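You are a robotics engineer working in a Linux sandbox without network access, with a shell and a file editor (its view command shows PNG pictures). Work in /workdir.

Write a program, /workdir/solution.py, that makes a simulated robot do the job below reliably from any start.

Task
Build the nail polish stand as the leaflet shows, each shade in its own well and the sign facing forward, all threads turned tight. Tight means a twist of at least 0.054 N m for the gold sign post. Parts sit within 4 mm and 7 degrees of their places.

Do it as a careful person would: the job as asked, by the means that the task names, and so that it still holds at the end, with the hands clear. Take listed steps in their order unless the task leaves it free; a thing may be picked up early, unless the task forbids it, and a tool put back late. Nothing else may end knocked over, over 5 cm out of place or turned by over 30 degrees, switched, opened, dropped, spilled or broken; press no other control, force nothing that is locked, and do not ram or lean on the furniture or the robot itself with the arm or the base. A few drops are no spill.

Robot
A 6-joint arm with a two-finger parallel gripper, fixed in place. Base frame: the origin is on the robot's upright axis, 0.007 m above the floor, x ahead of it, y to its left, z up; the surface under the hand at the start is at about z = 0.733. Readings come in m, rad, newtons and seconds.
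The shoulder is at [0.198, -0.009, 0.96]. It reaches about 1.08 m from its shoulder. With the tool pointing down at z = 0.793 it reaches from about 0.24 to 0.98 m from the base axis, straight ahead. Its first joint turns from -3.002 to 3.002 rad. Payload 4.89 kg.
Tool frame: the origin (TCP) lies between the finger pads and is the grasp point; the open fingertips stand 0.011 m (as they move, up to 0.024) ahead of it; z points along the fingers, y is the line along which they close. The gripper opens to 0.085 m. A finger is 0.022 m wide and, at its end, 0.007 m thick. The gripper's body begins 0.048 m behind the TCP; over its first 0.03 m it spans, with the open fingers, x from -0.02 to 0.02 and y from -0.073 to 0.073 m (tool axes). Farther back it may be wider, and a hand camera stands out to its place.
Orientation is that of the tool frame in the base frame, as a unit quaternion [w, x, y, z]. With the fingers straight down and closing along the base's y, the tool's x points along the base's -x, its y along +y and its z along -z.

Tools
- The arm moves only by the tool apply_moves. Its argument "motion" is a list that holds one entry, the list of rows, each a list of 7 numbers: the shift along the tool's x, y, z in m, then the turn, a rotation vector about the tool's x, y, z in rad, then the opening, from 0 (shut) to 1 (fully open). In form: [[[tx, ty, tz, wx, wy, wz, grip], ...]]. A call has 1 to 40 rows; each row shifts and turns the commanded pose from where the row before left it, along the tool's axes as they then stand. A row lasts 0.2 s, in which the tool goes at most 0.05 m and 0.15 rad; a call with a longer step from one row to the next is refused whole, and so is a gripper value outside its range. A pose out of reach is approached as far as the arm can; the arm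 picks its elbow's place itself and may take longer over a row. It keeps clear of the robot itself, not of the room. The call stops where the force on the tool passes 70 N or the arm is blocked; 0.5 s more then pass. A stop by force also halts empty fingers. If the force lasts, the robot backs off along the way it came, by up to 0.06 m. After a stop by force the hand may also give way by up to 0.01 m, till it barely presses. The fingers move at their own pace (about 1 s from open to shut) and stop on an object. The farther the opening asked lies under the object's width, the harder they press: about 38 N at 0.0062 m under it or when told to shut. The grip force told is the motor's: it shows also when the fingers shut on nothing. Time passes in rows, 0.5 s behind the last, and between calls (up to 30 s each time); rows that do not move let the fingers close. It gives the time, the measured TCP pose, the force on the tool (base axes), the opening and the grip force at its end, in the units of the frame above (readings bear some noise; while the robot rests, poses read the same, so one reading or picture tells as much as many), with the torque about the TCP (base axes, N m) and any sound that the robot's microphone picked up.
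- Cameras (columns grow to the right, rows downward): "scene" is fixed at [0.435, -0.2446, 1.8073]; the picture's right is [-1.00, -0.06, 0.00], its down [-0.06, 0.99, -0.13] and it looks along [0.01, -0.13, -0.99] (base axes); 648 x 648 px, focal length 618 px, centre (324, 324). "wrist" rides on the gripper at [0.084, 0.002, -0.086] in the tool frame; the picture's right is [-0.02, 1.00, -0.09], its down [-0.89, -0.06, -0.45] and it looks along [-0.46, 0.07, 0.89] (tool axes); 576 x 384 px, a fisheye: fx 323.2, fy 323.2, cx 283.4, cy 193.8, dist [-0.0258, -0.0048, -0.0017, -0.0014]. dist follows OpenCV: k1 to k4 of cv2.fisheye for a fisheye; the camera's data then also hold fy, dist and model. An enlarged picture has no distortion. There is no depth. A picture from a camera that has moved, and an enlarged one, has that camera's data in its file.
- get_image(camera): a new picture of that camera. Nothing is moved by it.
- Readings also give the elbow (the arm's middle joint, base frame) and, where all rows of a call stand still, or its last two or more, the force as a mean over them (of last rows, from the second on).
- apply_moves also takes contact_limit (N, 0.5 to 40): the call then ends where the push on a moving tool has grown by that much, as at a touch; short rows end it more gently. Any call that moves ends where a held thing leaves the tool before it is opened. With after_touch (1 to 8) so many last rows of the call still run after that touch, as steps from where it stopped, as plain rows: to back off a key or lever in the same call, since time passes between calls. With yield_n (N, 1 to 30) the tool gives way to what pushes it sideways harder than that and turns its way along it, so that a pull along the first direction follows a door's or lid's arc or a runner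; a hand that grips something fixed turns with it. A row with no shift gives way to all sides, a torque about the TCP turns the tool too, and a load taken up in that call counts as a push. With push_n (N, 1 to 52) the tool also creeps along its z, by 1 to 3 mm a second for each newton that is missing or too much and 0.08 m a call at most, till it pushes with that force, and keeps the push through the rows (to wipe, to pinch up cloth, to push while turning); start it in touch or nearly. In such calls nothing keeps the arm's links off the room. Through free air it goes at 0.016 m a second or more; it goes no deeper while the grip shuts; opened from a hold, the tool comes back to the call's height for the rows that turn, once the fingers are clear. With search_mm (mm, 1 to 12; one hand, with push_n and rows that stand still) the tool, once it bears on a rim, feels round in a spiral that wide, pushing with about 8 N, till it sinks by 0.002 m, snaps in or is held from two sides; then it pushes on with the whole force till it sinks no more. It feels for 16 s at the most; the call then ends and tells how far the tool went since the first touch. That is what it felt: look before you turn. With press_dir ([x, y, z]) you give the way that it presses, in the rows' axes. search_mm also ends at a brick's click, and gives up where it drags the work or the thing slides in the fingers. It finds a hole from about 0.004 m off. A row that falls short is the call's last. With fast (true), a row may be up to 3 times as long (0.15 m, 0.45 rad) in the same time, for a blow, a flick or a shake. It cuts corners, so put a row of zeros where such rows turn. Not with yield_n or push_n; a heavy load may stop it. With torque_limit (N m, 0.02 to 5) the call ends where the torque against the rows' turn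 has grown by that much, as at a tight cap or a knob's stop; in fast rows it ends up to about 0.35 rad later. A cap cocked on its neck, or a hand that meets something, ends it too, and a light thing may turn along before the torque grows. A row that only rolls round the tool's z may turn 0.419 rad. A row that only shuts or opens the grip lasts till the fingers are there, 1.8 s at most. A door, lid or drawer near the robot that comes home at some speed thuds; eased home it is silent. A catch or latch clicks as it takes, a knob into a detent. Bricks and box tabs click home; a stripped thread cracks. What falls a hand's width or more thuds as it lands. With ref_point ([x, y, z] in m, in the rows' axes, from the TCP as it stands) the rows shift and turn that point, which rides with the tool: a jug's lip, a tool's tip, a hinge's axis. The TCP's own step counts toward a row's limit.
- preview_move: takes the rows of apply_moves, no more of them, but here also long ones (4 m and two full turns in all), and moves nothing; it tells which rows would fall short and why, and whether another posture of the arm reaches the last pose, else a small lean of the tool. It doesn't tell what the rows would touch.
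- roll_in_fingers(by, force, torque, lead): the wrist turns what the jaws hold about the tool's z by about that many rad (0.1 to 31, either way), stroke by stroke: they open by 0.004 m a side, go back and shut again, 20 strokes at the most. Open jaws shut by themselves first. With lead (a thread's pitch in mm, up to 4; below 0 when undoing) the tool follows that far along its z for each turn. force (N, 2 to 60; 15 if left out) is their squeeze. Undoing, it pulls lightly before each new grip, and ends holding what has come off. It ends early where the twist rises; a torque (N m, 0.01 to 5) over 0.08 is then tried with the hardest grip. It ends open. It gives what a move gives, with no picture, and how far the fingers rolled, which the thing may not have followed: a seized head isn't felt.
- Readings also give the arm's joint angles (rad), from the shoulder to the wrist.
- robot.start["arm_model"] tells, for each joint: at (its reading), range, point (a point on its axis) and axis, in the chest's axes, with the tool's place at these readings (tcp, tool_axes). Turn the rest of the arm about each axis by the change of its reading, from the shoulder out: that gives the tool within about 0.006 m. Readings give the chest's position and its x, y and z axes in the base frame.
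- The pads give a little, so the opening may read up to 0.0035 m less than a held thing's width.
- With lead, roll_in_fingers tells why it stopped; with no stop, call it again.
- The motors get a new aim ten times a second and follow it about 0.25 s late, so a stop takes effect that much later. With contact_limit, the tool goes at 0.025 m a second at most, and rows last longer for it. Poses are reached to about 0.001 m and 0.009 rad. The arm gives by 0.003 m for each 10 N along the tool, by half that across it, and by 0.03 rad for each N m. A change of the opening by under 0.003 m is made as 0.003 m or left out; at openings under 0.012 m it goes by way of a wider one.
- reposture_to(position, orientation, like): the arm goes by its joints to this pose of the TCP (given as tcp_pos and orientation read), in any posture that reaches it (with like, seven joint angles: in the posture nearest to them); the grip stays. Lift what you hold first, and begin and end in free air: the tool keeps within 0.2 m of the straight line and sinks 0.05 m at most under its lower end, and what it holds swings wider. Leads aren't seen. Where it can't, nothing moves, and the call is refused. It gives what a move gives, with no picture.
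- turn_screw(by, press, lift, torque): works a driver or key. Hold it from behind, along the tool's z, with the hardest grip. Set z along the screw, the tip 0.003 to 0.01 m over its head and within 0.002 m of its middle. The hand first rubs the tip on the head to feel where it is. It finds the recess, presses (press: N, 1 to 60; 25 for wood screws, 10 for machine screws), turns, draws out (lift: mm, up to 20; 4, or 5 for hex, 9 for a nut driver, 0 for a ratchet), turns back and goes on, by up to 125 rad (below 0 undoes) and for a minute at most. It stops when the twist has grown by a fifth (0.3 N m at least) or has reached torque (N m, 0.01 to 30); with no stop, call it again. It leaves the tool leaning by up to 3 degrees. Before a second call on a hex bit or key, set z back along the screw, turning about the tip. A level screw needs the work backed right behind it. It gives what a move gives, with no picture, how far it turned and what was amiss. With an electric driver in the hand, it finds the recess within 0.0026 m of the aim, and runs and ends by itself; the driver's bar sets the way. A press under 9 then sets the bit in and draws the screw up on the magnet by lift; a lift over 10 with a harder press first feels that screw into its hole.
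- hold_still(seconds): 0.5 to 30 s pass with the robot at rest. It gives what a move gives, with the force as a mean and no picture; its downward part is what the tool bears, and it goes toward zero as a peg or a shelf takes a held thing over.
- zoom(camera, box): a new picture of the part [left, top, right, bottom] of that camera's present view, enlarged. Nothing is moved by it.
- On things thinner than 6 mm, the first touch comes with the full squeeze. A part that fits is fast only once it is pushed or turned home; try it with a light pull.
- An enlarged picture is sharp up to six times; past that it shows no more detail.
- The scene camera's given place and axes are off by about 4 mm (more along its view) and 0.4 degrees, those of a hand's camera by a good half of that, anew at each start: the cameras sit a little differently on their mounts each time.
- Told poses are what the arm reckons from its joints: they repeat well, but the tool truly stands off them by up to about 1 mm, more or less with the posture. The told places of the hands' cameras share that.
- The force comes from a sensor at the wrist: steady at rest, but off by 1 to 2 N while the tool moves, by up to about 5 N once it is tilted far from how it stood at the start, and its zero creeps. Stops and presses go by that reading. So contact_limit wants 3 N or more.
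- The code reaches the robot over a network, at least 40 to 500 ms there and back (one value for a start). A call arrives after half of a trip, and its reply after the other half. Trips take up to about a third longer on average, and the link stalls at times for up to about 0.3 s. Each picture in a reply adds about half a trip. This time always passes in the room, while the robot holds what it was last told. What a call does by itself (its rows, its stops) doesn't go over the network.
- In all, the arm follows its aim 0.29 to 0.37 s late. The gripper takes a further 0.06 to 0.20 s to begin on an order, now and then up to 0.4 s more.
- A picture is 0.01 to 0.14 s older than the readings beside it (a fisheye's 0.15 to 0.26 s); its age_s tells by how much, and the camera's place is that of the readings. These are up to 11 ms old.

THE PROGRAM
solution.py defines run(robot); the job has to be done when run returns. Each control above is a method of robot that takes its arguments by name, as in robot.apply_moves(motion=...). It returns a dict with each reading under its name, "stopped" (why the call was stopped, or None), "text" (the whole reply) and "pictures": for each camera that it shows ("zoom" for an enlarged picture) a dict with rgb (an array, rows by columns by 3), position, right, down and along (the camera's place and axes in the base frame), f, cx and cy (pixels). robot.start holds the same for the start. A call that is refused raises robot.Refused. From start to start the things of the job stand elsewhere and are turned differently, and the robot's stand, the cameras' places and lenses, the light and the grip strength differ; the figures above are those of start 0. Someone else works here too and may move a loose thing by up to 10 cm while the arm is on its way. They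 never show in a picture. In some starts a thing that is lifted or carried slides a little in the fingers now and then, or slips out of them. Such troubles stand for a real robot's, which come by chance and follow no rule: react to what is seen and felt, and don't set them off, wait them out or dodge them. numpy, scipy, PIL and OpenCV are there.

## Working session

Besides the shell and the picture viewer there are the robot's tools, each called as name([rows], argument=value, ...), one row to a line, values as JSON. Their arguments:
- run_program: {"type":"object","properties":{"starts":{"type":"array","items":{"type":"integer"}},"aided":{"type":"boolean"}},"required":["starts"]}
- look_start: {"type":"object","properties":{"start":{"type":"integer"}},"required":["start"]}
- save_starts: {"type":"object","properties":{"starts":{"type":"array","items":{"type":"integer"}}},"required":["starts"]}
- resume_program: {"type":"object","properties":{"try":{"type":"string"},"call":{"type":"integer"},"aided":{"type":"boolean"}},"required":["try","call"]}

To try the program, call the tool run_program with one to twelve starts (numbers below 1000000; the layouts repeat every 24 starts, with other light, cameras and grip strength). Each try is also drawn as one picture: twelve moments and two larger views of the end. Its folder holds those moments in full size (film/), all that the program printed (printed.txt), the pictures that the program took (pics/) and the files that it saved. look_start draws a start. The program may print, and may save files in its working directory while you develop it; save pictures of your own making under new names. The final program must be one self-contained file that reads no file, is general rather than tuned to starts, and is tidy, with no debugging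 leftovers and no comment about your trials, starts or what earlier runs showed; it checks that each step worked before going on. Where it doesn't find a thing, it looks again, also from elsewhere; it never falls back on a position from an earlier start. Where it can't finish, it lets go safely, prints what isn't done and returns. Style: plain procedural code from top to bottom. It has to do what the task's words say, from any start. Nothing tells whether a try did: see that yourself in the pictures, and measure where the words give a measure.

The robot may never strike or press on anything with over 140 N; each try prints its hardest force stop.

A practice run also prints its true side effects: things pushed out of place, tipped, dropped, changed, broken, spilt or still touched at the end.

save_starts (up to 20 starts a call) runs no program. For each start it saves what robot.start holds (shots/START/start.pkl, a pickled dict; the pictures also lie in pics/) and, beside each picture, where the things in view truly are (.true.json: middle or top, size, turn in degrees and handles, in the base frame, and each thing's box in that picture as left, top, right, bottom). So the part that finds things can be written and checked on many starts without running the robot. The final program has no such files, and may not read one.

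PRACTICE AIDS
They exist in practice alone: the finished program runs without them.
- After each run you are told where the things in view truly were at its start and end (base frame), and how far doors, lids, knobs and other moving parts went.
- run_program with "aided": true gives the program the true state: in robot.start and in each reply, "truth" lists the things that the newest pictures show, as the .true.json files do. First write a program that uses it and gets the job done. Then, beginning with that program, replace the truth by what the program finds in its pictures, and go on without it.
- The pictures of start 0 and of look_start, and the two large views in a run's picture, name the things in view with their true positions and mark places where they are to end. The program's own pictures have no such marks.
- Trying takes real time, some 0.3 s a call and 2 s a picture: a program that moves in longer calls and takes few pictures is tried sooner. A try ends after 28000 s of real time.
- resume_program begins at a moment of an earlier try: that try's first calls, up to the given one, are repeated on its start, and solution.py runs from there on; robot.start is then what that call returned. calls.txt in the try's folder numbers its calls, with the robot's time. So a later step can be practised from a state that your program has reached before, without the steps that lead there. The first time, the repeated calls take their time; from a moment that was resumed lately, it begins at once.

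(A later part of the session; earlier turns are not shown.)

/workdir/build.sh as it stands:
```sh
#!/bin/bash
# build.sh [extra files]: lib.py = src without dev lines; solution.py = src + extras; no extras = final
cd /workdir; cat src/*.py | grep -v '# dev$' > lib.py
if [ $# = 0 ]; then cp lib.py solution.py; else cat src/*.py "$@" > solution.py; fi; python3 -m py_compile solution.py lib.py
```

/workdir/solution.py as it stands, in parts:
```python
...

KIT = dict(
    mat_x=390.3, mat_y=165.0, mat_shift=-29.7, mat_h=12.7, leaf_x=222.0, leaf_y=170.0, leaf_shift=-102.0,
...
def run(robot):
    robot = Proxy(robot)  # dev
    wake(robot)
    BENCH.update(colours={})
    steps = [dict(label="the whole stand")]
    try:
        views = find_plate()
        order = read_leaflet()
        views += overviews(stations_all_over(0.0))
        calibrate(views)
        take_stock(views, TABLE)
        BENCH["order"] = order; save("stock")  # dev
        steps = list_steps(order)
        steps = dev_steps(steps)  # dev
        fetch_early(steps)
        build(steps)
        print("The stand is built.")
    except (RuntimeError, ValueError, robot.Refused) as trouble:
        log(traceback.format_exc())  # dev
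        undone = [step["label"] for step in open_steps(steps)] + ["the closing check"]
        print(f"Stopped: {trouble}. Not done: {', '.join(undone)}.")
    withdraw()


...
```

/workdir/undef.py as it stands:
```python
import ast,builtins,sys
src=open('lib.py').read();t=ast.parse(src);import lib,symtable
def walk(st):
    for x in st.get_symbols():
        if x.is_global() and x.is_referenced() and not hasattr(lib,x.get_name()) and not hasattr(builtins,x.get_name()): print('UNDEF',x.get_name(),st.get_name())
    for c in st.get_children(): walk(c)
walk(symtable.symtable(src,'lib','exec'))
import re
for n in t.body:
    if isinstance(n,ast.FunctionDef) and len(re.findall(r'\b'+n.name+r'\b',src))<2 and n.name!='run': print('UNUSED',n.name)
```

run_program(starts=[105,106,108,113,121,123])

```text
start 105: the program ran to its end; ended at 1531 s after 525 calls; force stops 0; side effects: none; picture: runs/038_start105/film.png
truly, at the start (base frame, m): pink stepped side middle [0.489, -0.308, 0.797], turned -46.0 degrees; pink stepped side middle [0.529, -0.348, 0.797], turned -46.0 degrees; cream bottle rail middle [0.32, -0.186, 0.755], turned 45.0 degrees; cream bottle rail middle [0.356, -0.234, 0.755], turned 42.0 degrees; cream bottle rail middle [0.428, -0.469, 0.755], turned -42.0 degrees; red nail polish middle [0.508, -0.063, 0.782], turned 167.0 degrees; orange nail polish middle [0.681, 0.091, 0.782], turned 93.0 degrees; yellow nail polish middle [0.75, 0.242, 0.782], turned -171.0 degrees; pink nail polish middle [0.512, 0.03, 0.782], turned 7.0 degrees; green nail polish middle [0.779, 0.18, 0.782], turned 92.0 degrees; teal nail polish middle [0.617, 0.135, 0.782], turned -88.0 degrees; blue nail polish middle [0.73, 0.045, 0.782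], turned 32.0 degrees; purple nail polish middle [0.872, 0.119, 0.782], turned -6.0 degrees; white nail polish middle [0.582, 0.006, 0.782], turned 21.0 degrees; grey nail polish middle [0.47, -0.038, 0.782], turned 114.0 degrees; brown nail polish middle [0.854, 0.069, 0.782], turned 156.0 degrees
truly, at the end (base frame, m): pink stepped side middle [0.538, -0.174, 0.802], turned -138.0 degrees; pink stepped side middle [0.681, -0.042, 0.802], turned -137.0 degrees; cream bottle rail middle [0.64, -0.142, 0.846], turned 43.0 degrees; cream bottle rail middle [0.61, -0.108, 0.814], turned 43.0 degrees; cream bottle rail middle [0.579, -0.075, 0.783], turned 42.0 degrees; red nail polish middle [0.627, -0.03, 0.814], turned 173.0 degrees; orange nail polish middle [0.595, -0.06, 0.814], turned 91.0 degrees; yellow nail polish middle [0.563, -0.089, 0.814], turned -172.0 degrees; pink nail polish middle [0.53, -0.119, 0.814], turned -2.0 degrees; green nail polish middle [0.658, -0.064, 0.846], turned 84.0 degrees; teal nail polish middle [0.626, -0.093, 0.846], turned -98.0 degrees; blue nail polish middle [0.593, -0.124, 0.846], turned 23.0 degrees; purple nail polish middle [0.562, -0.154, 0.846], turned -5.0 degrees; white nail polish middle [0.689, -0.097, 0.878], turned 23.0 degrees; grey nail polish middle [0.657, -0.127, 0.878], turned 118.0 degrees; brown nail polish middle [0.625, -0.156, 0.878], turned 148.0 degrees
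The stand is built.

start 106: the program ran to its end; ended at 1368 s after 514 calls; force stops 0; side effects: none; picture: runs/038_start106/film.png
truly, at the start (base frame, m): pink stepped side middle [0.158, -0.676, 0.796], turned -88.0 degrees; pink stepped side middle [0.146, -0.713, 0.796], turned -83.0 degrees; cream bottle rail middle [0.096, -0.467, 0.754], turned 2.0 degrees; cream bottle rail middle [0.134, -0.543, 0.754], turned 179.0 degrees; cream bottle rail middle [0.119, -0.611, 0.754], turned 2.0 degrees; red nail polish middle [0.634, -0.435, 0.781], turned 34.0 degrees; orange nail polish middle [0.395, -0.434, 0.781], turned -169.0 degrees; yellow nail polish middle [0.544, -0.509, 0.781], turned 151.0 degrees; pink nail polish middle [0.353, -0.45, 0.781], turned -177.0 degrees; green nail polish middle [0.763, -0.539, 0.781], turned -45.0 degrees; teal nail polish middle [0.558, -0.598, 0.781], turned -127.0 degrees; blue nail polish middle [0.663, -0.612, 0.781], turned -143.0 degrees; purple nail polish middle [0.583, -0.43, 0.781], turned 12.0 degrees; white nail polish middle [0.711, -0.66, 0.781], turned -148.0 degrees; grey nail polish middle [0.419, -0.51, 0.781], turned -129.0 degrees; brown nail polish middle [0.721, -0.528, 0.781], turned 132.0 degrees
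truly, at the end (base frame, m): pink stepped side middle [0.282, -0.613, 0.8], turned -179.0 degrees; pink stepped side middle [0.477, -0.609, 0.8], turned -179.0 degrees; cream bottle rail middle [0.379, -0.565, 0.781], turned 1.0 degrees; cream bottle rail middle [0.381, -0.657, 0.845], turned -179.0 degrees; cream bottle rail middle [0.38, -0.611, 0.813], turned 1.0 degrees; red nail polish middle [0.444, -0.563, 0.813], turned 40.0 degrees; orange nail polish middle [0.401, -0.564, 0.813], turned -139.0 degrees; yellow nail polish middle [0.357, -0.565, 0.813], turned 150.0 degrees; pink nail polish middle [0.313, -0.567, 0.813], turned 176.0 degrees; green nail polish middle [0.445, -0.609, 0.845], turned -51.0 degrees; teal nail polish middle [0.401, -0.61, 0.845], turned -130.0 degrees; blue nail polish middle [0.358, -0.612, 0.845], turned -144.0 degrees; purple nail polish middle [0.314, -0.613, 0.845], turned 9.0 degrees; white nail polish middle [0.447, -0.655, 0.877], turned -154.0 degrees; grey nail polish middle [0.403, -0.656, 0.877], turned -131.0 degrees; brown nail polish middle [0.359, -0.657, 0.877], turned 137.0 degrees
The stand is built.

start 108: the program ran to its end; ended at 1492 s after 563 calls; force stops 0; side effects: none; picture: runs/038_start108/film.png
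truly, at the start (base frame, m): pink stepped side middle [0.348, -0.58, 0.805], turned -85.0 degrees; pink stepped side middle [0.353, -0.636, 0.805], turned -85.0 degrees; cream bottle rail middle [0.307, -0.37, 0.763], turned 9.0 degrees; cream bottle rail middle [0.284, -0.443, 0.763], turned -163.0 degrees; cream bottle rail middle [0.295, -0.526, 0.763], turned 8.0 degrees; red nail polish middle [0.607, -0.361, 0.79], turned -52.0 degrees; orange nail polish middle [0.818, -0.537, 0.79], turned -142.0 degrees; yellow nail polish middle [0.941, -0.451, 0.79], turned 106.0 degrees; pink nail polish middle [0.661, -0.372, 0.79], turned 51.0 degrees; green nail polish middle [0.924, -0.54, 0.79], turned 83.0 degrees; teal nail polish middle [0.772, -0.308, 0.79], turned 164.0 degrees; blue nail polish middle [0.733, -0.437, 0.79], turned 36.0 degrees; purple nail polish middle [0.534, -0.336, 0.79], turned 142.0 degrees; white nail polish middle [0.915, -0.336, 0.79], turned 19.0 degrees; grey nail polish middle [0.454, -0.39, 0.79], turned -45.0 degrees; brown nail polish middle [0.867, -0.316, 0.79], turned 43.0 degrees
truly, at the end (base frame, m): pink stepped side middle [0.664, -0.497, 0.81], turned -174.0 degrees; pink stepped side middle [0.471, -0.516, 0.81], turned -174.0 degrees; cream bottle rail middle [0.573, -0.552, 0.854], turned 6.0 degrees; cream bottle rail middle [0.568, -0.507, 0.822], turned -174.0 degrees; cream bottle rail middle [0.563, -0.462, 0.791], turned 6.0 degrees; red nail polish middle [0.628, -0.456, 0.822], turned -58.0 degrees; orange nail polish middle [0.586, -0.459, 0.822], turned 178.0 degrees; yellow nail polish middle [0.542, -0.464, 0.822], turned 84.0 degrees; pink nail polish middle [0.499, -0.468, 0.822], turned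 48.0 degrees; green nail polish middle [0.633, -0.501, 0.854], turned 65.0 degrees; teal nail polish middle [0.59, -0.505, 0.854], turned 162.0 degrees; blue nail polish middle [0.546, -0.51, 0.854], turned 33.0 degrees; purple nail polish middle [0.504, -0.514, 0.854], turned 142.0 degrees; white nail polish middle [0.638, -0.546, 0.885], turned -8.0 degrees; grey nail polish middle [0.595, -0.55, 0.885], turned -39.0 degrees; brown nail polish middle [0.551, -0.555, 0.885], turned 45.0 degrees
The stand is built.

start 113: the program ran to its end; ended at 1274 s after 525 calls; force stops 0; side effects: none; picture: runs/038_start113/film.png
truly, at the start (base frame, m): pink stepped side middle [0.233, -0.691, 0.807], turned -85.0 degrees; pink stepped side middle [0.244, -0.732, 0.807], turned -85.0 degrees; cream bottle rail middle [0.195, -0.453, 0.765], turned -10.0 degrees; cream bottle rail middle [0.174, -0.536, 0.765], turned -172.0 degrees; cream bottle rail middle [0.208, -0.619, 0.765], turned -7.0 degrees; red nail polish middle [0.673, -0.514, 0.792], turned -99.0 degrees; orange nail polish middle [0.622, -0.565, 0.792], turned 22.0 degrees; yellow nail polish middle [0.744, -0.413, 0.792], turned 155.0 degrees; pink nail polish middle [0.69, -0.598, 0.792], turned 100.0 degrees; green nail polish middle [0.607, -0.529, 0.792], turned -92.0 degrees; teal nail polish middle [0.512, -0.491, 0.792], turned -77.0 degrees; blue nail polish middle [0.821, -0.594, 0.792], turned -84.0 degrees; purple nail polish middle [0.385, -0.504, 0.792], turned -76.0 degrees; white nail polish middle [0.595, -0.445, 0.792], turned -8.0 degrees; grey nail polish middle [0.407, -0.449, 0.792], turned 67.0 degrees; brown nail polish middle [0.754, -0.487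, 0.792], turned 61.0 degrees
truly, at the end (base frame, m): pink stepped side middle [0.553, -0.592, 0.811], turned -176.0 degrees; pink stepped side middle [0.36, -0.606, 0.811], turned -176.0 degrees; cream bottle rail middle [0.457, -0.599, 0.824], turned 4.0 degrees; cream bottle rail middle [0.46, -0.644, 0.855], turned -176.0 degrees; cream bottle rail middle [0.453, -0.554, 0.792], turned 4.0 degrees; red nail polish middle [0.518, -0.55, 0.823], turned -97.0 degrees; orange nail polish middle [0.475, -0.553, 0.823], turned 26.0 degrees; yellow nail polish middle [0.432, -0.555, 0.823], turned 149.0 degrees; pink nail polish middle [0.389, -0.559, 0.823], turned 98.0 degrees; green nail polish middle [0.521, -0.594, 0.855], turned -90.0 degrees; teal nail polish middle [0.478, -0.598, 0.855], turned -72.0 degrees; blue nail polish middle [0.435, -0.6, 0.855], turned -132.0 degrees; purple nail polish middle [0.392, -0.604, 0.855], turned -72.0 degrees; white nail polish middle [0.525, -0.639, 0.886], turned -8.0 degrees; grey nail polish middle [0.482, -0.643, 0.886], turned 73.0 degrees; brown nail polish middle [0.438, -0.646, 0.886], turned 64.0 degrees
The stand is built.

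start 121: the program ran to its end; ended at 1428 s after 552 calls; force stops 0; side effects: none; picture: runs/038_start121/film.png
truly, at the start (base frame, m): pink stepped side middle [0.217, -0.574, 0.811], turned -97.0 degrees; pink stepped side middle [0.215, -0.607, 0.811], turned -106.0 degrees; cream bottle rail middle [0.212, -0.363, 0.771], turned 4.0 degrees; cream bottle rail middle [0.196, -0.44, 0.771], turned 177.0 degrees; cream bottle rail middle [0.167, -0.505, 0.771], turned -14.0 degrees; red nail polish middle [0.76, -0.525, 0.797], turned 54.0 degrees; orange nail polish middle [0.863, -0.621, 0.762], turned -96.0 degrees; yellow nail polish middle [0.488, -0.358, 0.784], turned -159.0 degrees; pink nail polish middle [0.711, -0.59, 0.797], turned 113.0 degrees; green nail polish middle [0.357, -0.395, 0.797], turned 10.0 degrees; teal nail polish middle [0.799, -0.469, 0.797], turned -169.0 degrees; blue nail polish middle [0.453, -0.45, 0.797], turned 5.0 degrees; purple nail polish middle [0.526, -0.407, 0.797], turned 80.0 degrees; white nail polish middle [0.374, -0.371, 0.797], turned -119.0 degrees; grey nail polish middle [0.576, -0.423, 0.797], turned 65.0 degrees; brown nail polish middle [0.671, -0.416, 0.797], turned -119.0 degrees
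truly, at the end (base frame, m): pink stepped side middle [0.528, -0.559, 0.815], turned 172.0 degrees; pink stepped side middle [0.344, -0.532, 0.815], turned 172.0 degrees; cream bottle rail middle [0.429, -0.589, 0.858], turned -8.0 degrees; cream bottle rail middle [0.442, -0.503, 0.797], turned 172.0 degrees; cream bottle rail middle [0.435, -0.546, 0.827], turned -8.0 degrees; red nail polish middle [0.504, -0.512, 0.827], turned 46.0 degrees; orange nail polish middle [0.463, -0.506, 0.827], turned 26.0 degrees; yellow nail polish middle [0.422, -0.5, 0.827], turned -168.0 degrees; pink nail polish middle [0.38, -0.493, 0.827], turned 102.0 degrees; green nail polish middle [0.497, -0.555, 0.857], turned 8.0 degrees; teal nail polish middle [0.456, -0.548, 0.857], turned -167.0 degrees; blue nail polish middle [0.415, -0.543, 0.857], turned 5.0 degrees; purple nail polish middle [0.373, -0.537, 0.857], turned 82.0 degrees; white nail polish middle [0.49, -0.597, 0.888], turned -109.0 degrees; grey nail polish middle [0.449, -0.592, 0.888], turned 65.0 degrees; brown nail polish middle [0.408, -0.586, 0.888], turned -115.0 degrees
The stand is built.

start 123: the program ran to its end; ended at 1247 s after 503 calls; force stops 0; side effects: none; picture: runs/038_start123/film.png
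truly, at the start (base frame, m): pink stepped side middle [0.177, -0.513, 0.8], turned -92.0 degrees; pink stepped side middle [0.175, -0.569, 0.8], turned -92.0 degrees; cream bottle rail middle [0.139, -0.319, 0.757], turned -5.0 degrees; cream bottle rail middle [0.146, -0.376, 0.757], turned -4.0 degrees; cream bottle rail middle [0.136, -0.441, 0.757], turned -10.0 degrees; red nail polish middle [0.706, -0.509, 0.784], turned 74.0 degrees; orange nail polish middle [0.678, -0.37, 0.784], turned -57.0 degrees; yellow nail polish middle [0.366, -0.344, 0.784], turned -113.0 degrees; pink nail polish middle [0.44, -0.292, 0.784], turned -137.0 degrees; green nail polish middle [0.403, -0.313, 0.784], turned 137.0 degrees; teal nail polish middle [0.65, -0.302, 0.784], turned -129.0 degrees; blue nail polish middle [0.763, -0.405, 0.784], turned -111.0 degrees; purple nail polish middle [0.599, -0.435, 0.784], turned 64.0 degrees; white nail polish middle [0.769, -0.525, 0.784], turned -34.0 degrees; grey nail polish middle [0.465, -0.341, 0.784], turned -174.0 degrees; brown nail polish middle [0.737, -0.347, 0.784], turned 12.0 degrees
truly, at the end (base frame, m): pink stepped side middle [0.502, -0.468, 0.804], turned 177.0 degrees; pink stepped side middle [0.307, -0.459, 0.804], turned 178.0 degrees; cream bottle rail middle [0.404, -0.464, 0.817], turned -2.0 degrees; cream bottle rail middle [0.402, -0.509, 0.848], turned -3.0 degrees; cream bottle rail middle [0.407, -0.418, 0.785], turned -2.0 degrees; red nail polish middle [0.472, -0.421, 0.816], turned 74.0 degrees; orange nail polish middle [0.429, -0.419, 0.816], turned -52.0 degrees; yellow nail polish middle [0.384, -0.417, 0.816], turned -114.0 degrees; pink nail polish middle [0.341, -0.415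, 0.816], turned -142.0 degrees; green nail polish middle [0.47, -0.466, 0.848], turned 161.0 degrees; teal nail polish middle [0.427, -0.465, 0.848], turned -132.0 degrees; blue nail polish middle [0.382, -0.463, 0.848], turned -110.0 degrees; purple nail polish middle [0.339, -0.462, 0.848], turned 60.0 degrees; white nail polish middle [0.468, -0.512, 0.88], turned -34.0 degrees; grey nail polish middle [0.424, -0.51, 0.88], turned -176.0 degrees; brown nail polish middle [0.38, -0.509, 0.88], turned 15.0 degrees
The stand is built.
```

```bash
cd /workdir && python3 sm.py 105 106 108 113 121 123 | grep -v -E "^   rail|glance sign|REGRASP" | cut -c1-150
```

```text
===== /workdir/runs/038_start105
[200 758s] STEP middle rail 0 [271.7 -89.2 -16.2] fit cost 0.00 total 0.85 spare 0.005 [0. 0. 1.] 
[207 777s] hold 207 0.97 [ 0.04 -0.8 9.54 1.2 -0. 3.2 ] 0.0399 <middle rail
[208 777s] astopped in row 7: the held thing left the tool <middle rail
[208 781s] FLY stopped in row 7: the held thing left the tool [265.24 78.62 28.28 0.1 -2.6 10. ] [ 0.3617 -0.2314 0.8744] <middle rail
[210 787s] FIND AGAIN rail [265.7 -87.4 77.2] <middle rail
[220 818s] STEP middle rail 1 [271.5 -88.7 -16. ] fit cost 0.05 total 0.80 spare 0.009 [ 0. -0.01 1. ] 
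[308 1028s] hold 308 0.85 [ 0.23 0.06 1.96 -0.2 -0. 0. ] 0.0139 <brown bottle
[339 1094s] glance black bottle 339 0.92 [-0.54 1.12 -0.08 28.4 9.2 0.2 ] <black bottle
R17.9 R8.08 0.18 0.00 R18.3 R7.99 0.22 0.00 | glance 0.76/0.91; hold 0.75/0.86; stand 0.79/0.89; gap post 4.50/4.60; gap side -0.35/-0.30; gap rail -0
===== /workdir/runs/038_start106
[135 525s] stand 135 0.77 [ 0.62 1.75 -0.01 -0. 0. 3.1 ] <right post
[142 545s] hold 142 0.9 [ 1.48 -0.45 13.28 0.5 -8.7 -0.6 ] 0.0059 <left side
[163 591s] aheard: thud|stopped in row 10: the held thing left the tool <right side
[163 594s] FLY stopped in row 10: the held thing left the tool [ -41.97 -96.12 -31.37 -2. -4.7 -1283.5 ] [ 0.1876 -0.665 0.8987] <right side
[165 600s] FIND AGAIN side [200.4 37.3 76.5] <right side
   side 1 [0.84]
[175 628s] found side 0.84 [253.4 48.7 -16.1] [ 0.1278 -0.673 0.7958] [ 0.06 -0. 1. ] <right side
[175 628s] STEP right side 1 [253.4 48.7 -15.8] fit cost 0.04 total 0.13 spare 0.016 [ 0.06 -0. 1. ] 
[184 655s] hold 184 0.86 [-0.78 0.07 2.62 0.6 44.4 -0.4 ] 0.0059 <right side
R17.9 R3.17 0.27 0.01 R18.1 R3.14 0.27 0.01 | glance 0.73/0.90; hold 0.70/0.86; stand 0.77/0.90; gap post 3.90/3.95; gap side -0.40/0.15; gap rail -0.
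===== /workdir/runs/038_start108
[76 176s] STEP early sign 0 [-232.1 156.3 -28.2] cost 0.75 total 1.35 [-211.6 38.7 -15.6] 
[99 270s] apheard: thud|stopped in row 11: the held thing left the tool <left post
[99 273s] FLY stopped in row 11: the held thing left the tool [ 133.05 -375.26 -121.1 4.5 -1.2 17.3 ] [ 0.2327 -0.5812 1.095 ] <left post
[101 279s] FIND AGAIN post [338.6 39.4 175.4] <left post
[111 304s] gone post 0.37775355533730715 <left post
   post 2 [0.87, 0.81, 0.46, 0.43]
[111 304s] found post 0.87 [367.1 125.8 -8.9] [ 0.2645 -0.7394 0.7542] [ 0. 1. -0.08] <left post
[111 304s] found post 0.81 [333.8 59.2 -2.3] [ 0.1522 -0.5994 0.757 ] [ 0. 0.99 -0.13] <left post
[111 304s] STEP left post 1 [367.1 125.8 -8.6] fit cost 1.64 total 2.05 spare 0.016 [ 0. 1. -0.08] 
[120 342s] hold 120 0.85 [ 1.63 -0.01 0.93 -3.2 0. 4.7 ] 0.0136 <left post
[127 350s] agrip_width: 0.0136|the tool went since the first touch: [0.0019, -0.0024, -0.0076]|stopped in row 2: it sank and bears again, or is held f
[133 370s] glance post 133 0.92 [-1.53 -2.64 0. -0. -0. 2.2 ] <left post
[148 511s] stand 148 0.91 [-1.76 2.5 0.01 0. 0. 2.2 ] <left post
[148 511s] STEP right post 0 [336. 55.9 -2. ] fit cost 1.60 total 1.98 spare 0.016 [ 0. 0.99 -0.13] 
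[155 531s] hold 155 0.85 [-0.95 1.58 1.77 -9.4 -0. 7. ] 0.0136 <right post
[166 552s] agrip_width: 0.0136|the tool went since the first touch: [-0.0005, -0.0033, -0.0077]|stopped in row 2: it sank and bears again, or is held 
[172 572s] glance post 172 0.89 [-0.88 -1.76 0. 0. -0. -2.1 ] <right post
[196 734s] hold 196 0.85 [-0.15 -0.08 2.92 0.2 29.3 1. ] 0.006 <left side
[364 1080s] STEP green bottle 0 [-351.2 55.4 -15.5] relocate cost 0.60 total 3.77 spare 0.016 [211.9 -66.2 -15.5] [-0. 0. 1.] 
[378 1118s] STEP green bottle 1 [211.8 -66.9 -15.5] fit cost 0.02 total 0.03 spare 0.016 [ 0. -0. 1.] 
[514 1386s] glance yellow bottle 514 0.83 [-0.63 0.38 0.7 26.6 14.6 -0.5 ] <yellow bottle
R18.3 R6.31 0.30 0.01 R18.1 R6.70 0.23 0.01 | glance 0.76/0.90; hold 0.73/0.86; stand 0.75/0.91; gap post 3.30/3.50; gap side -0.45/-0.40; gap rail -0
===== /workdir/runs/038_start113
[205 641s] hold 205 0.97 [-0.04 0.01 8.56 -0.5 -0. 2.1 ] 0.0391 <middle rail
[358 930s] hold 358 0.85 [ 3.79 -0.29 10.1 5.7 0. -1.9 ] 0.0139 <blue bottle
[467 1133s] STEP sign 0 [-51.6 148.1 -16.7] relocate cost 0.15 total 6.46 spare 0.016 [260.6 -72.7 -4.2] [-0. 1. 0.] 
[481 1172s] STEP sign 1 [260.3 -72.8 -4.2] relocate cost 0.76 total 4.03 spare 0.016 [ 274.1 -114.3 -16. ] [-0. 1. 0.] 
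[495 1210s] STEP sign 2 [ 274.1 -114.2 -16. ] fit cost 0.03 total 0.09 spare 0.016 [0. 0. 1.] 
R17.9 R3.17 0.21 0.01 R18.1 R3.17 0.17 0.01 | glance 0.74/0.90; hold 0.71/0.87; stand 0.79/0.89; gap post 3.50/3.60; gap side -0.60/-0.20; gap rail -0
===== /workdir/runs/038_start121
[76 168s] STEP early orange bottle 0 [-400. 15.6 -15.1] cost 0.75 total 1.27 [-175.8 -84.9 -3.1] 
[83 222s] hold 83 0.79 [-3.25 0.71 3.92 -1.7 0. -0.6 ] 0.0136 <early orange bottle
[90 243s] glance orange bottle 90 0.61 [ -0.57 -0. -1.2 0. -55.9 0. ] <early orange bottle
[90 243s] FIND AGAIN orange bottle [-175.8 -84.9 -3.1] <early orange bottle
   bottle 1 [0.73]
[100 266s] found bottle 0.73 [-173.6 -76.1 -4.1] [ 0.6484 -0.5055 0.7748] [ 0. 1. -0.] <early orange bottle
[100 266s] named orange bottle [204. 102. 53.5] [185.5 89. 40. ] <early orange bottle
[107 287s] hold 107 0.84 [ 1.61 -0.63 13.8 6.3 -0. -0.3 ] 0.0132 <left post
[109 297s] hold 109 0.92 [-1.25 0.09 1.7 0.1 -0. -0. ] 0.0132 <left post
[228 772s] hold 228 0.96 [ 0.04 0.03 5.64 0.9 0. -0.4 ] 0.038 <middle rail
[437 1173s] STEP orange bottle 0 [-170.9 -81.7 -3.2] relocate cost 0.00 total 6.16 spare 0.016 [189.4 -50.7 -3.2] [ 0. 1. -0.] 
[451 1209s] STEP orange bottle 1 [189.6 -51.3 -3.2] relocate cost 1.11 total 4.56 spare 0.016 [212.1 -56.3 -15.1] [-0. 1. 0.] 
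[458 1225s] hold 458 0.9 [-1.6 -0.16 3.44 2.4 0. 2.2 ] 0.0232 <orange bottle
[465 1244s] STEP orange bottle 2 [213. -56.2 -15.1] fit cost 0.00 total 0.04 spare 0.016 [ 0. -0. 1.] 
[522 1353s] STEP sign 0 [-213.8 150.9 -20.4] fit cost 1.10 total 1.26 spare 0.028 [-0.1 -0.16 0.98] 
R18.1 R7.62 0.28 0.00 R18.1 R7.62 0.33 0.00 | glance 0.61/0.91; hold 0.72/0.86; stand 0.79/0.92; gap post 4.70/4.75; gap side 0.40/0.57; gap rail -0.1
===== /workdir/runs/038_start123
[169 590s] stand 169 0.61 [-0.38 -0.08 -0. -0. 0. 3.3 ] <right side
[194 641s] STEP middle rail 0 [ 270.9 -142.8 -15.7] fit cost 1.03 total 2.76 spare 0.005 [-0. -0. 1.] 
[502 1242s] glance side 494 0.65 [ 0.56 -0.67 -0.56 -7.1 -2.8 -1.6 ] <sign
R18.1 R2.30 0.23 0.10 R17.1 R3.26 0.19 0.14 | glance 0.65/0.90; hold 0.72/0.84; stand 0.61/0.90; gap post 3.30/3.45; gap side -0.15/0.05; gap rail -0.
```

```bash
cd /workdir && ./build.sh && python3 undef.py; wc -l solution.py; awk 'length>120{print FILENAME": "FNR": "length}' solution.py; grep -n -i -E "\blog\(|dev|pickle|open\(|Proxy|traceback|truth|start [0-9]|TODO" solution.py | grep -v "np.log(" ; python3 - <<'E'
import ast,re
src=open('/workdir/solution.py').read();t=ast.parse(src)
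names=[n.name for n in t.body if isinstance(n,ast.FunctionDef)]
print('unused fns',[n for n in names if len(re.findall(r'\b'+n+r'\b',src))<2])
for f in [n for n in t.body if isinstance(n,ast.FunctionDef)]:
    st={n.id for n in ast.walk(f) if isinstance(n,ast.Name) and isinstance(n.ctx,ast.Store)}|{a.arg for a in f.args.args};ld={n.id for n in ast.walk(f) if isinstance(n,ast.Name) and isinstance(n.ctx,ast.Load)}
    if st-ld-{'_'}: print(f.name,st-ld-{'_'})
kit=re.findall(r'(\w+)=',src[src.index('KIT = dict('):src.index('ROUND =')]);print('unused kit',[k for k in kit if '"%s"'%k not in src])
L=src.split('\n')
for i,l in enumerate(L):
    if l.startswith('# ---'): print(i,len(l),[L[i-k]=='' for k in (1,2,3)],l[-34:])
E
grep -n "#" solution.py | grep -v -- "# ---"
```

```text
2036 solution.py
unused fns []
unused kit []
29 77 [True, True, False] ------------------------- geometry
87 77 [True, True, False] --------------------------- motion
235 77 [True, True, False] -------------------------- cameras
318 77 [True, True, False] --------------------------- shapes
605 78 [True, True, False] ------- fitting shapes to pictures
766 78 [True, False, False] ---------------- finding the bench
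816 78 [True, True, True] ---------------- finding the parts
995 77 [True, True, False] --------------------------- shades
1058 79 [True, True, False] ------------ moving over the bench
1172 79 [True, True, False] --------------------- taking stock
1358 79 [True, True, False] ----------------- choosing a grasp
1635 80 [True, True, False] ------------------- handling parts
1822 78 [True, True, False] ------------------------- building
25:# What the program knows of the robot and of the bench; filled in by run().
167:    # The joints move in small steps, so the commanded pose is a running mean of readings.
320:# The kit's proportions in mm; its true size is measured on the base plate. All
321:# frames have x to the right, y to the rear and z up, as the part is built in.
1449:    # Other people's things stand at the back of the table, in line with the leaflet.
1891:        # A part that holds fast under a light pull is in, but cocked, and settles once it is free.
```

```bash
cd /workdir && python3 - <<'E'
import re,glob
for f in sorted(glob.glob('src/*.py')):
    s=open(f).read()
    s=re.sub(r'^# -+ (.*)$',lambda m:'# '+'-'*(76-len(m[1]))+' '+m[1],s,flags=re.M)
    s=s.strip('\n')+'\n'
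    if s.startswith('# --'): s='\n\n'+s
    s=s.replace('except (RuntimeError, ValueError, robot.Refused) as trouble:','except Exception as trouble:')
    open(f,'w').write(s)
E
export OMP_NUM_THREADS=1 OPENBLAS_NUM_THREADS=1; ./build.sh exp/hook.py && python3 mock.py 37 3 0.02 | tail -3; ./build.sh && python3 undef.py; rm -rf src_v9; cp -r src src_v9; cp solution.py final_v9.py; md5sum solution.py; tail -32 solution.py
```

```text
9
The stand is built.
sim time 1133.6328603005443 calls 342
84aa440439cdef9365ca90d2e321a46c  solution.py
        inspect(steps)
        if not open_steps(steps):
            return
    raise RuntimeError("some parts do not stay in their places")


def withdraw():
    """Put back whatever is still held and lift the hand clear."""
    if ARM["held"]:
        put_back()
        let_go()
    glide(drawn_in(shifted(ARM["aim"], UP * max(0.0, SURFACE + 0.38 - ARM["aim"][2, 3]))))


def run(robot):
    wake(robot)
    BENCH.update(colours={})
    steps = [dict(label="the whole stand")]
    try:
        views = find_plate()
        order = read_leaflet()
        views += overviews(stations_all_over(0.0))
        calibrate(views)
        take_stock(views, TABLE)
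        steps = list_steps(order)
        fetch_early(steps)
        build(steps)
        print("The stand is built.")
    except Exception as trouble:
        undone = [step["label"] for step in open_steps(steps)] + ["the closing check"]
        print(f"Stopped: {trouble}. Not done: {', '.join(undone)}.")
    withdraw()
```

run_program(starts=[200,201,202,203,204,205])

```text
start 200: the program ran to its end; ended at 1513 s after 588 calls; force stops 0; side effects: none; picture: runs/039_start200/film.png
truly, at the start (base frame, m): pink stepped side middle [0.103, -0.637, 0.806], turned -97.0 degrees; pink stepped side middle [0.096, -0.691, 0.806], turned -97.0 degrees; cream bottle rail middle [0.084, -0.43, 0.765], turned -5.0 degrees; cream bottle rail middle [0.096, -0.495, 0.765], turned -8.0 degrees; cream bottle rail middle [0.091, -0.552, 0.765], turned -8.0 degrees; red nail polish middle [0.406, -0.518, 0.791], turned -117.0 degrees; orange nail polish middle [0.285, -0.447, 0.791], turned 77.0 degrees; yellow nail polish middle [0.229, -0.431, 0.791], turned -131.0 degrees; pink nail polish middle [0.674, -0.505, 0.791], turned 122.0 degrees; green nail polish middle [0.354, -0.499, 0.791], turned 133.0 degrees; teal nail polish middle [0.308, -0.415, 0.779], turned 120.0 degrees; blue nail polish middle [0.577, -0.667, 0.791], turned 102.0 degrees; purple nail polish middle [0.454, -0.448, 0.791], turned 56.0 degrees; white nail polish middle [0.544, -0.604, 0.791], turned 63.0 degrees; grey nail polish middle [0.471, -0.614, 0.791], turned 131.0 degrees; brown nail polish middle [0.667, -0.608, 0.791], turned 160.0 degrees
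truly, at the end (base frame, m): pink stepped side middle [0.419, -0.625, 0.81], turned 171.0 degrees; pink stepped side middle [0.234, -0.595, 0.81], turned 171.0 degrees; cream bottle rail middle [0.334, -0.567, 0.792], turned -9.0 degrees; cream bottle rail middle [0.327, -0.61, 0.822], turned -10.0 degrees; cream bottle rail middle [0.32, -0.654, 0.853], turned -9.0 degrees; red nail polish middle [0.396, -0.578, 0.822], turned -116.0 degrees; orange nail polish middle [0.355, -0.571, 0.822], turned 74.0 degrees; yellow nail polish middle [0.314, -0.564, 0.822], turned -137.0 degrees; pink nail polish middle [0.272, -0.556, 0.822], turned 122.0 degrees; green nail polish middle [0.39, -0.621, 0.852], turned 136.0 degrees; teal nail polish middle [0.349, -0.614, 0.852], turned 130.0 degrees; blue nail polish middle [0.307, -0.607, 0.852], turned 104.0 degrees; purple nail polish middle [0.266, -0.6, 0.852], turned 58.0 degrees; white nail polish middle [0.382, -0.664, 0.883], turned 65.0 degrees; grey nail polish middle [0.341, -0.658, 0.883], turned 124.0 degrees; brown nail polish middle [0.299, -0.651, 0.883], turned 167.0 degrees
The stand is built.

start 201: the program ran to its end; ended at 1280 s after 500 calls; force stops 0; side effects: none; picture: runs/039_start201/film.png
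truly, at the start (base frame, m): pink stepped side middle [0.489, -0.308, 0.797], turned -46.0 degrees; pink stepped side middle [0.529, -0.348, 0.797], turned -46.0 degrees; cream bottle rail middle [0.32, -0.186, 0.755], turned 45.0 degrees; cream bottle rail middle [0.356, -0.234, 0.755], turned 42.0 degrees; cream bottle rail middle [0.428, -0.469, 0.755], turned -42.0 degrees; red nail polish middle [0.508, -0.063, 0.782], turned 167.0 degrees; orange nail polish middle [0.681, 0.091, 0.782], turned 93.0 degrees; yellow nail polish middle [0.75, 0.242, 0.782], turned -171.0 degrees; pink nail polish middle [0.512, 0.03, 0.782], turned 7.0 degrees; green nail polish middle [0.779, 0.18, 0.782], turned 92.0 degrees; teal nail polish middle [0.617, 0.135, 0.782], turned -88.0 degrees; blue nail polish middle [0.73, 0.045, 0.782], turned 32.0 degrees; purple nail polish middle [0.872, 0.119, 0.782], turned -6.0 degrees; white nail polish middle [0.582, 0.006, 0.782], turned 21.0 degrees; grey nail polish middle [0.47, -0.038, 0.782], turned 114.0 degrees; brown nail polish middle [0.854, 0.069, 0.782], turned 156.0 degrees
truly, at the end (base frame, m): pink stepped side middle [0.537, -0.156, 0.802], turned -145.0 degrees; pink stepped side middle [0.697, -0.045, 0.802], turned -145.0 degrees; cream bottle rail middle [0.643, -0.139, 0.846], turned 35.0 degrees; cream bottle rail middle [0.617, -0.101, 0.814], turned 35.0 degrees; cream bottle rail middle [0.591, -0.063, 0.783], turned 35.0 degrees; red nail polish middle [0.645, -0.026, 0.814], turned 160.0 degrees; orange nail polish middle [0.609, -0.05, 0.814], turned 92.0 degrees; yellow nail polish middle [0.573, -0.075, 0.814], turned 178.0 degrees; pink nail polish middle [0.537, -0.101, 0.814], turned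 10.0 degrees; green nail polish middle [0.671, -0.063, 0.846], turned 82.0 degrees; teal nail polish middle [0.635, -0.088, 0.846], turned -90.0 degrees; blue nail polish middle [0.599, -0.113, 0.846], turned 22.0 degrees; purple nail polish middle [0.563, -0.139, 0.846], turned -13.0 degrees; white nail polish middle [0.698, -0.101, 0.878], turned 22.0 degrees; grey nail polish middle [0.661, -0.126, 0.878], turned 123.0 degrees; brown nail polish middle [0.625, -0.151, 0.878], turned 157.0 degrees
The stand is built.

start 202: the program ran to its end; ended at 1283 s after 537 calls; force stops 0; side effects: none; picture: runs/039_start202/film.png
truly, at the start (base frame, m): pink stepped side middle [0.158, -0.676, 0.796], turned -88.0 degrees; pink stepped side middle [0.147, -0.713, 0.796], turned -83.0 degrees; cream bottle rail middle [0.096, -0.467, 0.754], turned 2.0 degrees; cream bottle rail middle [0.134, -0.543, 0.754], turned 179.0 degrees; cream bottle rail middle [0.119, -0.611, 0.754], turned 2.0 degrees; red nail polish middle [0.634, -0.435, 0.781], turned 34.0 degrees; orange nail polish middle [0.395, -0.434, 0.781], turned -169.0 degrees; yellow nail polish middle [0.544, -0.509, 0.781], turned 151.0 degrees; pink nail polish middle [0.353, -0.45, 0.781], turned -177.0 degrees; green nail polish middle [0.763, -0.539, 0.781], turned -45.0 degrees; teal nail polish middle [0.558, -0.598, 0.781], turned -127.0 degrees; blue nail polish middle [0.663, -0.612, 0.781], turned -143.0 degrees; purple nail polish middle [0.583, -0.43, 0.781], turned 12.0 degrees; white nail polish middle [0.711, -0.66, 0.781], turned -148.0 degrees; grey nail polish middle [0.419, -0.51, 0.781], turned -129.0 degrees; brown nail polish middle [0.721, -0.528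, 0.781], turned 132.0 degrees
truly, at the end (base frame, m): pink stepped side middle [0.292, -0.592, 0.8], turned 175.0 degrees; pink stepped side middle [0.487, -0.61, 0.8], turned 175.0 degrees; cream bottle rail middle [0.394, -0.556, 0.781], turned -5.0 degrees; cream bottle rail middle [0.385, -0.646, 0.845], turned 175.0 degrees; cream bottle rail middle [0.39, -0.601, 0.813], turned -5.0 degrees; red nail polish middle [0.459, -0.562, 0.813], turned 27.0 degrees; orange nail polish middle [0.415, -0.558, 0.813], turned -147.0 degrees; yellow nail polish middle [0.372, -0.554, 0.813], turned 156.0 degrees; pink nail polish middle [0.328, -0.551, 0.813], turned 178.0 degrees; green nail polish middle [0.455, -0.607, 0.845], turned -53.0 degrees; teal nail polish middle [0.412, -0.603, 0.845], turned -135.0 degrees; blue nail polish middle [0.368, -0.598, 0.845], turned -144.0 degrees; purple nail polish middle [0.324, -0.595, 0.845], turned 11.0 degrees; white nail polish middle [0.451, -0.652, 0.877], turned -172.0 degrees; grey nail polish middle [0.408, -0.648, 0.877], turned -126.0 degrees; brown nail polish middle [0.363, -0.644, 0.877], turned 130.0 degrees
The stand is built.

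start 203: the program ran to its end; ended at 1401 s after 531 calls; force stops 0; side effects: none; picture: runs/039_start203/film.png
truly, at the start (base frame, m): pink stepped side middle [0.285, -0.569, 0.811], turned -91.0 degrees; pink stepped side middle [0.293, -0.606, 0.811], turned -96.0 degrees; cream bottle rail middle [0.243, -0.369, 0.769], turned 3.0 degrees; cream bottle rail middle [0.259, -0.438, 0.769], turned -6.0 degrees; cream bottle rail middle [0.265, -0.511, 0.769], turned 1.0 degrees; red nail polish middle [0.563, -0.361, 0.796], turned 139.0 degrees; orange nail polish middle [0.472, -0.375, 0.796], turned -19.0 degrees; yellow nail polish middle [0.745, -0.381, 0.796], turned -50.0 degrees; pink nail polish middle [0.567, -0.415, 0.796], turned -106.0 degrees; green nail polish middle [0.661, -0.424, 0.796], turned -129.0 degrees; teal nail polish middle [0.848, -0.488, 0.796], turned -78.0 degrees; blue nail polish middle [0.877, -0.435, 0.796], turned -42.0 degrees; purple nail polish middle [0.866, -0.526, 0.796], turned -125.0 degrees; white nail polish middle [0.654, -0.356, 0.796], turned -100.0 degrees; grey nail polish middle [0.516, -0.394, 0.796], turned 75.0 degrees; brown nail polish middle [0.813, -0.354, 0.796], turned 116.0 degrees
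truly, at the end (base frame, m): pink stepped side middle [0.6, -0.518, 0.815], turned 179.0 degrees; pink stepped side middle [0.409, -0.514, 0.815], turned 179.0 degrees; cream bottle rail middle [0.504, -0.561, 0.859], turned -1.0 degrees; cream bottle rail middle [0.504, -0.516, 0.827], turned -1.0 degrees; cream bottle rail middle [0.505, -0.471, 0.796], turned -1.0 degrees; red nail polish middle [0.57, -0.473, 0.827], turned 143.0 degrees; orange nail polish middle [0.527, -0.472, 0.827], turned -15.0 degrees; yellow nail polish middle [0.484, -0.471, 0.827], turned -59.0 degrees; pink nail polish middle [0.441, -0.471, 0.827], turned -113.0 degrees; green nail polish middle [0.569, -0.517, 0.858], turned -129.0 degrees; teal nail polish middle [0.526, -0.516, 0.858], turned -136.0 degrees; blue nail polish middle [0.483, -0.515, 0.858], turned -104.0 degrees; purple nail polish middle [0.441, -0.514, 0.858], turned 177.0 degrees; white nail polish middle [0.568, -0.562, 0.889], turned -98.0 degrees; grey nail polish middle [0.525, -0.562, 0.889], turned 76.0 degrees; brown nail polish middle [0.482, -0.561, 0.889], turned 127.0 degrees
The stand is built.

start 204: the program ran to its end; ended at 1402 s after 529 calls; force stops 0; side effects: none; picture: runs/039_start204/film.png
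truly, at the start (base frame, m): pink stepped side middle [0.348, -0.58, 0.805], turned -85.0 degrees; pink stepped side middle [0.353, -0.636, 0.805], turned -85.0 degrees; cream bottle rail middle [0.307, -0.37, 0.763], turned 9.0 degrees; cream bottle rail middle [0.284, -0.443, 0.763], turned -163.0 degrees; cream bottle rail middle [0.295, -0.526, 0.763], turned 8.0 degrees; red nail polish middle [0.607, -0.361, 0.79], turned -52.0 degrees; orange nail polish middle [0.818, -0.537, 0.79], turned -142.0 degrees; yellow nail polish middle [0.941, -0.451, 0.79], turned 106.0 degrees; pink nail polish middle [0.661, -0.372, 0.79], turned 51.0 degrees; green nail polish middle [0.924, -0.54, 0.79], turned 83.0 degrees; teal nail polish middle [0.772, -0.308, 0.79], turned 164.0 degrees; blue nail polish middle [0.733, -0.437, 0.79], turned 36.0 degrees; purple nail polish middle [0.534, -0.336, 0.79], turned 142.0 degrees; white nail polish middle [0.915, -0.336, 0.79], turned 19.0 degrees; grey nail polish middle [0.454, -0.39, 0.79], turned -45.0 degrees; brown nail polish middle [0.867, -0.316, 0.79], turned 43.0 degrees
truly, at the end (base frame, m): pink stepped side middle [0.662, -0.495, 0.81], turned -176.0 degrees; pink stepped side middle [0.468, -0.51, 0.81], turned -175.0 degrees; cream bottle rail middle [0.569, -0.548, 0.854], turned 5.0 degrees; cream bottle rail middle [0.565, -0.502, 0.822], turned -175.0 degrees; cream bottle rail middle [0.561, -0.457, 0.791], turned 5.0 degrees; red nail polish middle [0.626, -0.452, 0.822], turned -51.0 degrees; orange nail polish middle [0.583, -0.456, 0.822], turned 173.0 degrees; yellow nail polish middle [0.54, -0.459, 0.822], turned 89.0 degrees; pink nail polish middle [0.497, -0.462, 0.822], turned 49.0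 degrees; green nail polish middle [0.63, -0.498, 0.854], turned 80.0 degrees; teal nail polish middle [0.587, -0.501, 0.854], turned 165.0 degrees; blue nail polish middle [0.543, -0.504, 0.854], turned 40.0 degrees; purple nail polish middle [0.5, -0.508, 0.854], turned 143.0 degrees; white nail polish middle [0.634, -0.543, 0.885], turned -8.0 degrees; grey nail polish middle [0.59, -0.545, 0.885], turned -41.0 degrees; brown nail polish middle [0.547, -0.55, 0.885], turned 43.0 degrees
The stand is built.

start 205: the program ran to its end; ended at 1256 s after 523 calls; force stops 0; side effects: none; picture: runs/039_start205/film.png
truly, at the start (base frame, m): pink stepped side middle [0.135, -0.569, 0.805], turned -95.0 degrees; pink stepped side middle [0.13, -0.622, 0.805], turned -95.0 degrees; cream bottle rail middle [0.117, -0.376, 0.765], turned -4.0 degrees; cream bottle rail middle [0.097, -0.452, 0.765], turned -3.0 degrees; cream bottle rail middle [0.095, -0.502, 0.765], turned -3.0 degrees; red nail polish middle [0.681, -0.398, 0.79], turned 143.0 degrees; orange nail polish middle [0.576, -0.494, 0.79], turned -170.0 degrees; yellow nail polish middle [0.245, -0.38, 0.79], turned 108.0 degrees; pink nail polish middle [0.319, -0.366, 0.79], turned 72.0 degrees; green nail polish middle [0.521, -0.429, 0.79], turned -71.0 degrees; teal nail polish middle [0.592, -0.414, 0.79], turned 161.0 degrees; blue nail polish middle [0.733, -0.469, 0.778], turned 100.0 degrees; purple nail polish middle [0.464, -0.395, 0.79], turned 4.0 degrees; white nail polish middle [0.433, -0.353, 0.778], turned -46.0 degrees; grey nail polish middle [0.698, -0.653, 0.79], turned -31.0 degrees; brown nail polish middle [0.694, -0.572, 0.79], turned 172.0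 degrees
truly, at the end (base frame, m): pink stepped side middle [0.259, -0.53, 0.808], turned 174.0 degrees; pink stepped side middle [0.44, -0.549, 0.808], turned 174.0 degrees; cream bottle rail middle [0.354, -0.498, 0.791], turned -6.0 degrees; cream bottle rail middle [0.35, -0.54, 0.82], turned -6.0 degrees; cream bottle rail middle [0.346, -0.583, 0.85], turned -6.0 degrees; red nail polish middle [0.415, -0.504, 0.82], turned 138.0 degrees; orange nail polish middle [0.375, -0.499, 0.82], turned -176.0 degrees; yellow nail polish middle [0.334, -0.495, 0.82], turned 108.0 degrees; pink nail polish middle [0.293, -0.491, 0.82], turned 75.0 degrees; green nail polish middle [0.41, -0.547, 0.85], turned -71.0 degrees; teal nail polish middle [0.37, -0.542, 0.85], turned 163.0 degrees; blue nail polish middle [0.329, -0.537, 0.85], turned 103.0 degrees; purple nail polish middle [0.289, -0.533, 0.85], turned 2.0 degrees; white nail polish middle [0.407, -0.589, 0.879], turned -48.0 degrees; grey nail polish middle [0.366, -0.584, 0.879], turned -26.0 degrees; brown nail polish middle [0.325, -0.58, 0.879], turned 176.0 degrees
The stand is built.
```

```bash
cd /workdir && md5sum solution.py && wc -l solution.py && ls runs | tail -12 && ls runs/039_start200 && ls runs/039_start200/film && cat mont.py
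```

```text
84aa440439cdef9365ca90d2e321a46c  solution.py
2036 solution.py
038_start105
038_start106
038_start108
038_start113
038_start121
038_start123
039_start200
039_start201
039_start202
039_start203
039_start204
039_start205
calls.txt
film
film.png
pics
printed.txt
solution.py
00_0s.png
01_42s.png
02_77s.png
03_107s.png
04_144s.png
05_226s.png
06_438s.png
07_601s.png
08_791s.png
09_982s.png
10_1280s.png
11_1513s.png
import sys,cv2,numpy as np
def mont(files,out,cols,size=None,labels=None):
    ims=[cv2.imread(f) if isinstance(f,str) else f for f in files]
    if size: ims=[cv2.resize(i,(size,int(size*i.shape[0]/i.shape[1])),interpolation=cv2.INTER_AREA) for i in ims]
    h=max(i.shape[0] for i in ims); w=max(i.shape[1] for i in ims)
    rows=(len(ims)+cols-1)//cols
    M=np.zeros((rows*h,cols*w,3),np.uint8)
    for k,i in enumerate(ims):
        i=i.copy()
        if labels: cv2.putText(i,str(labels[k]),(5,22),0,0.7,(0,255,255),2)
        M[k//cols*h:k//cols*h+i.shape[0],k%cols*w:k%cols*w+i.shape[1]]=i
    cv2.imwrite(out,M)
if __name__=='__main__':
    mont(sys.argv[4:],sys.argv[1],int(sys.argv[2]),int(sys.argv[3]),[f.split('/')[-1][:-4] for f in sys.argv[4:]])
```

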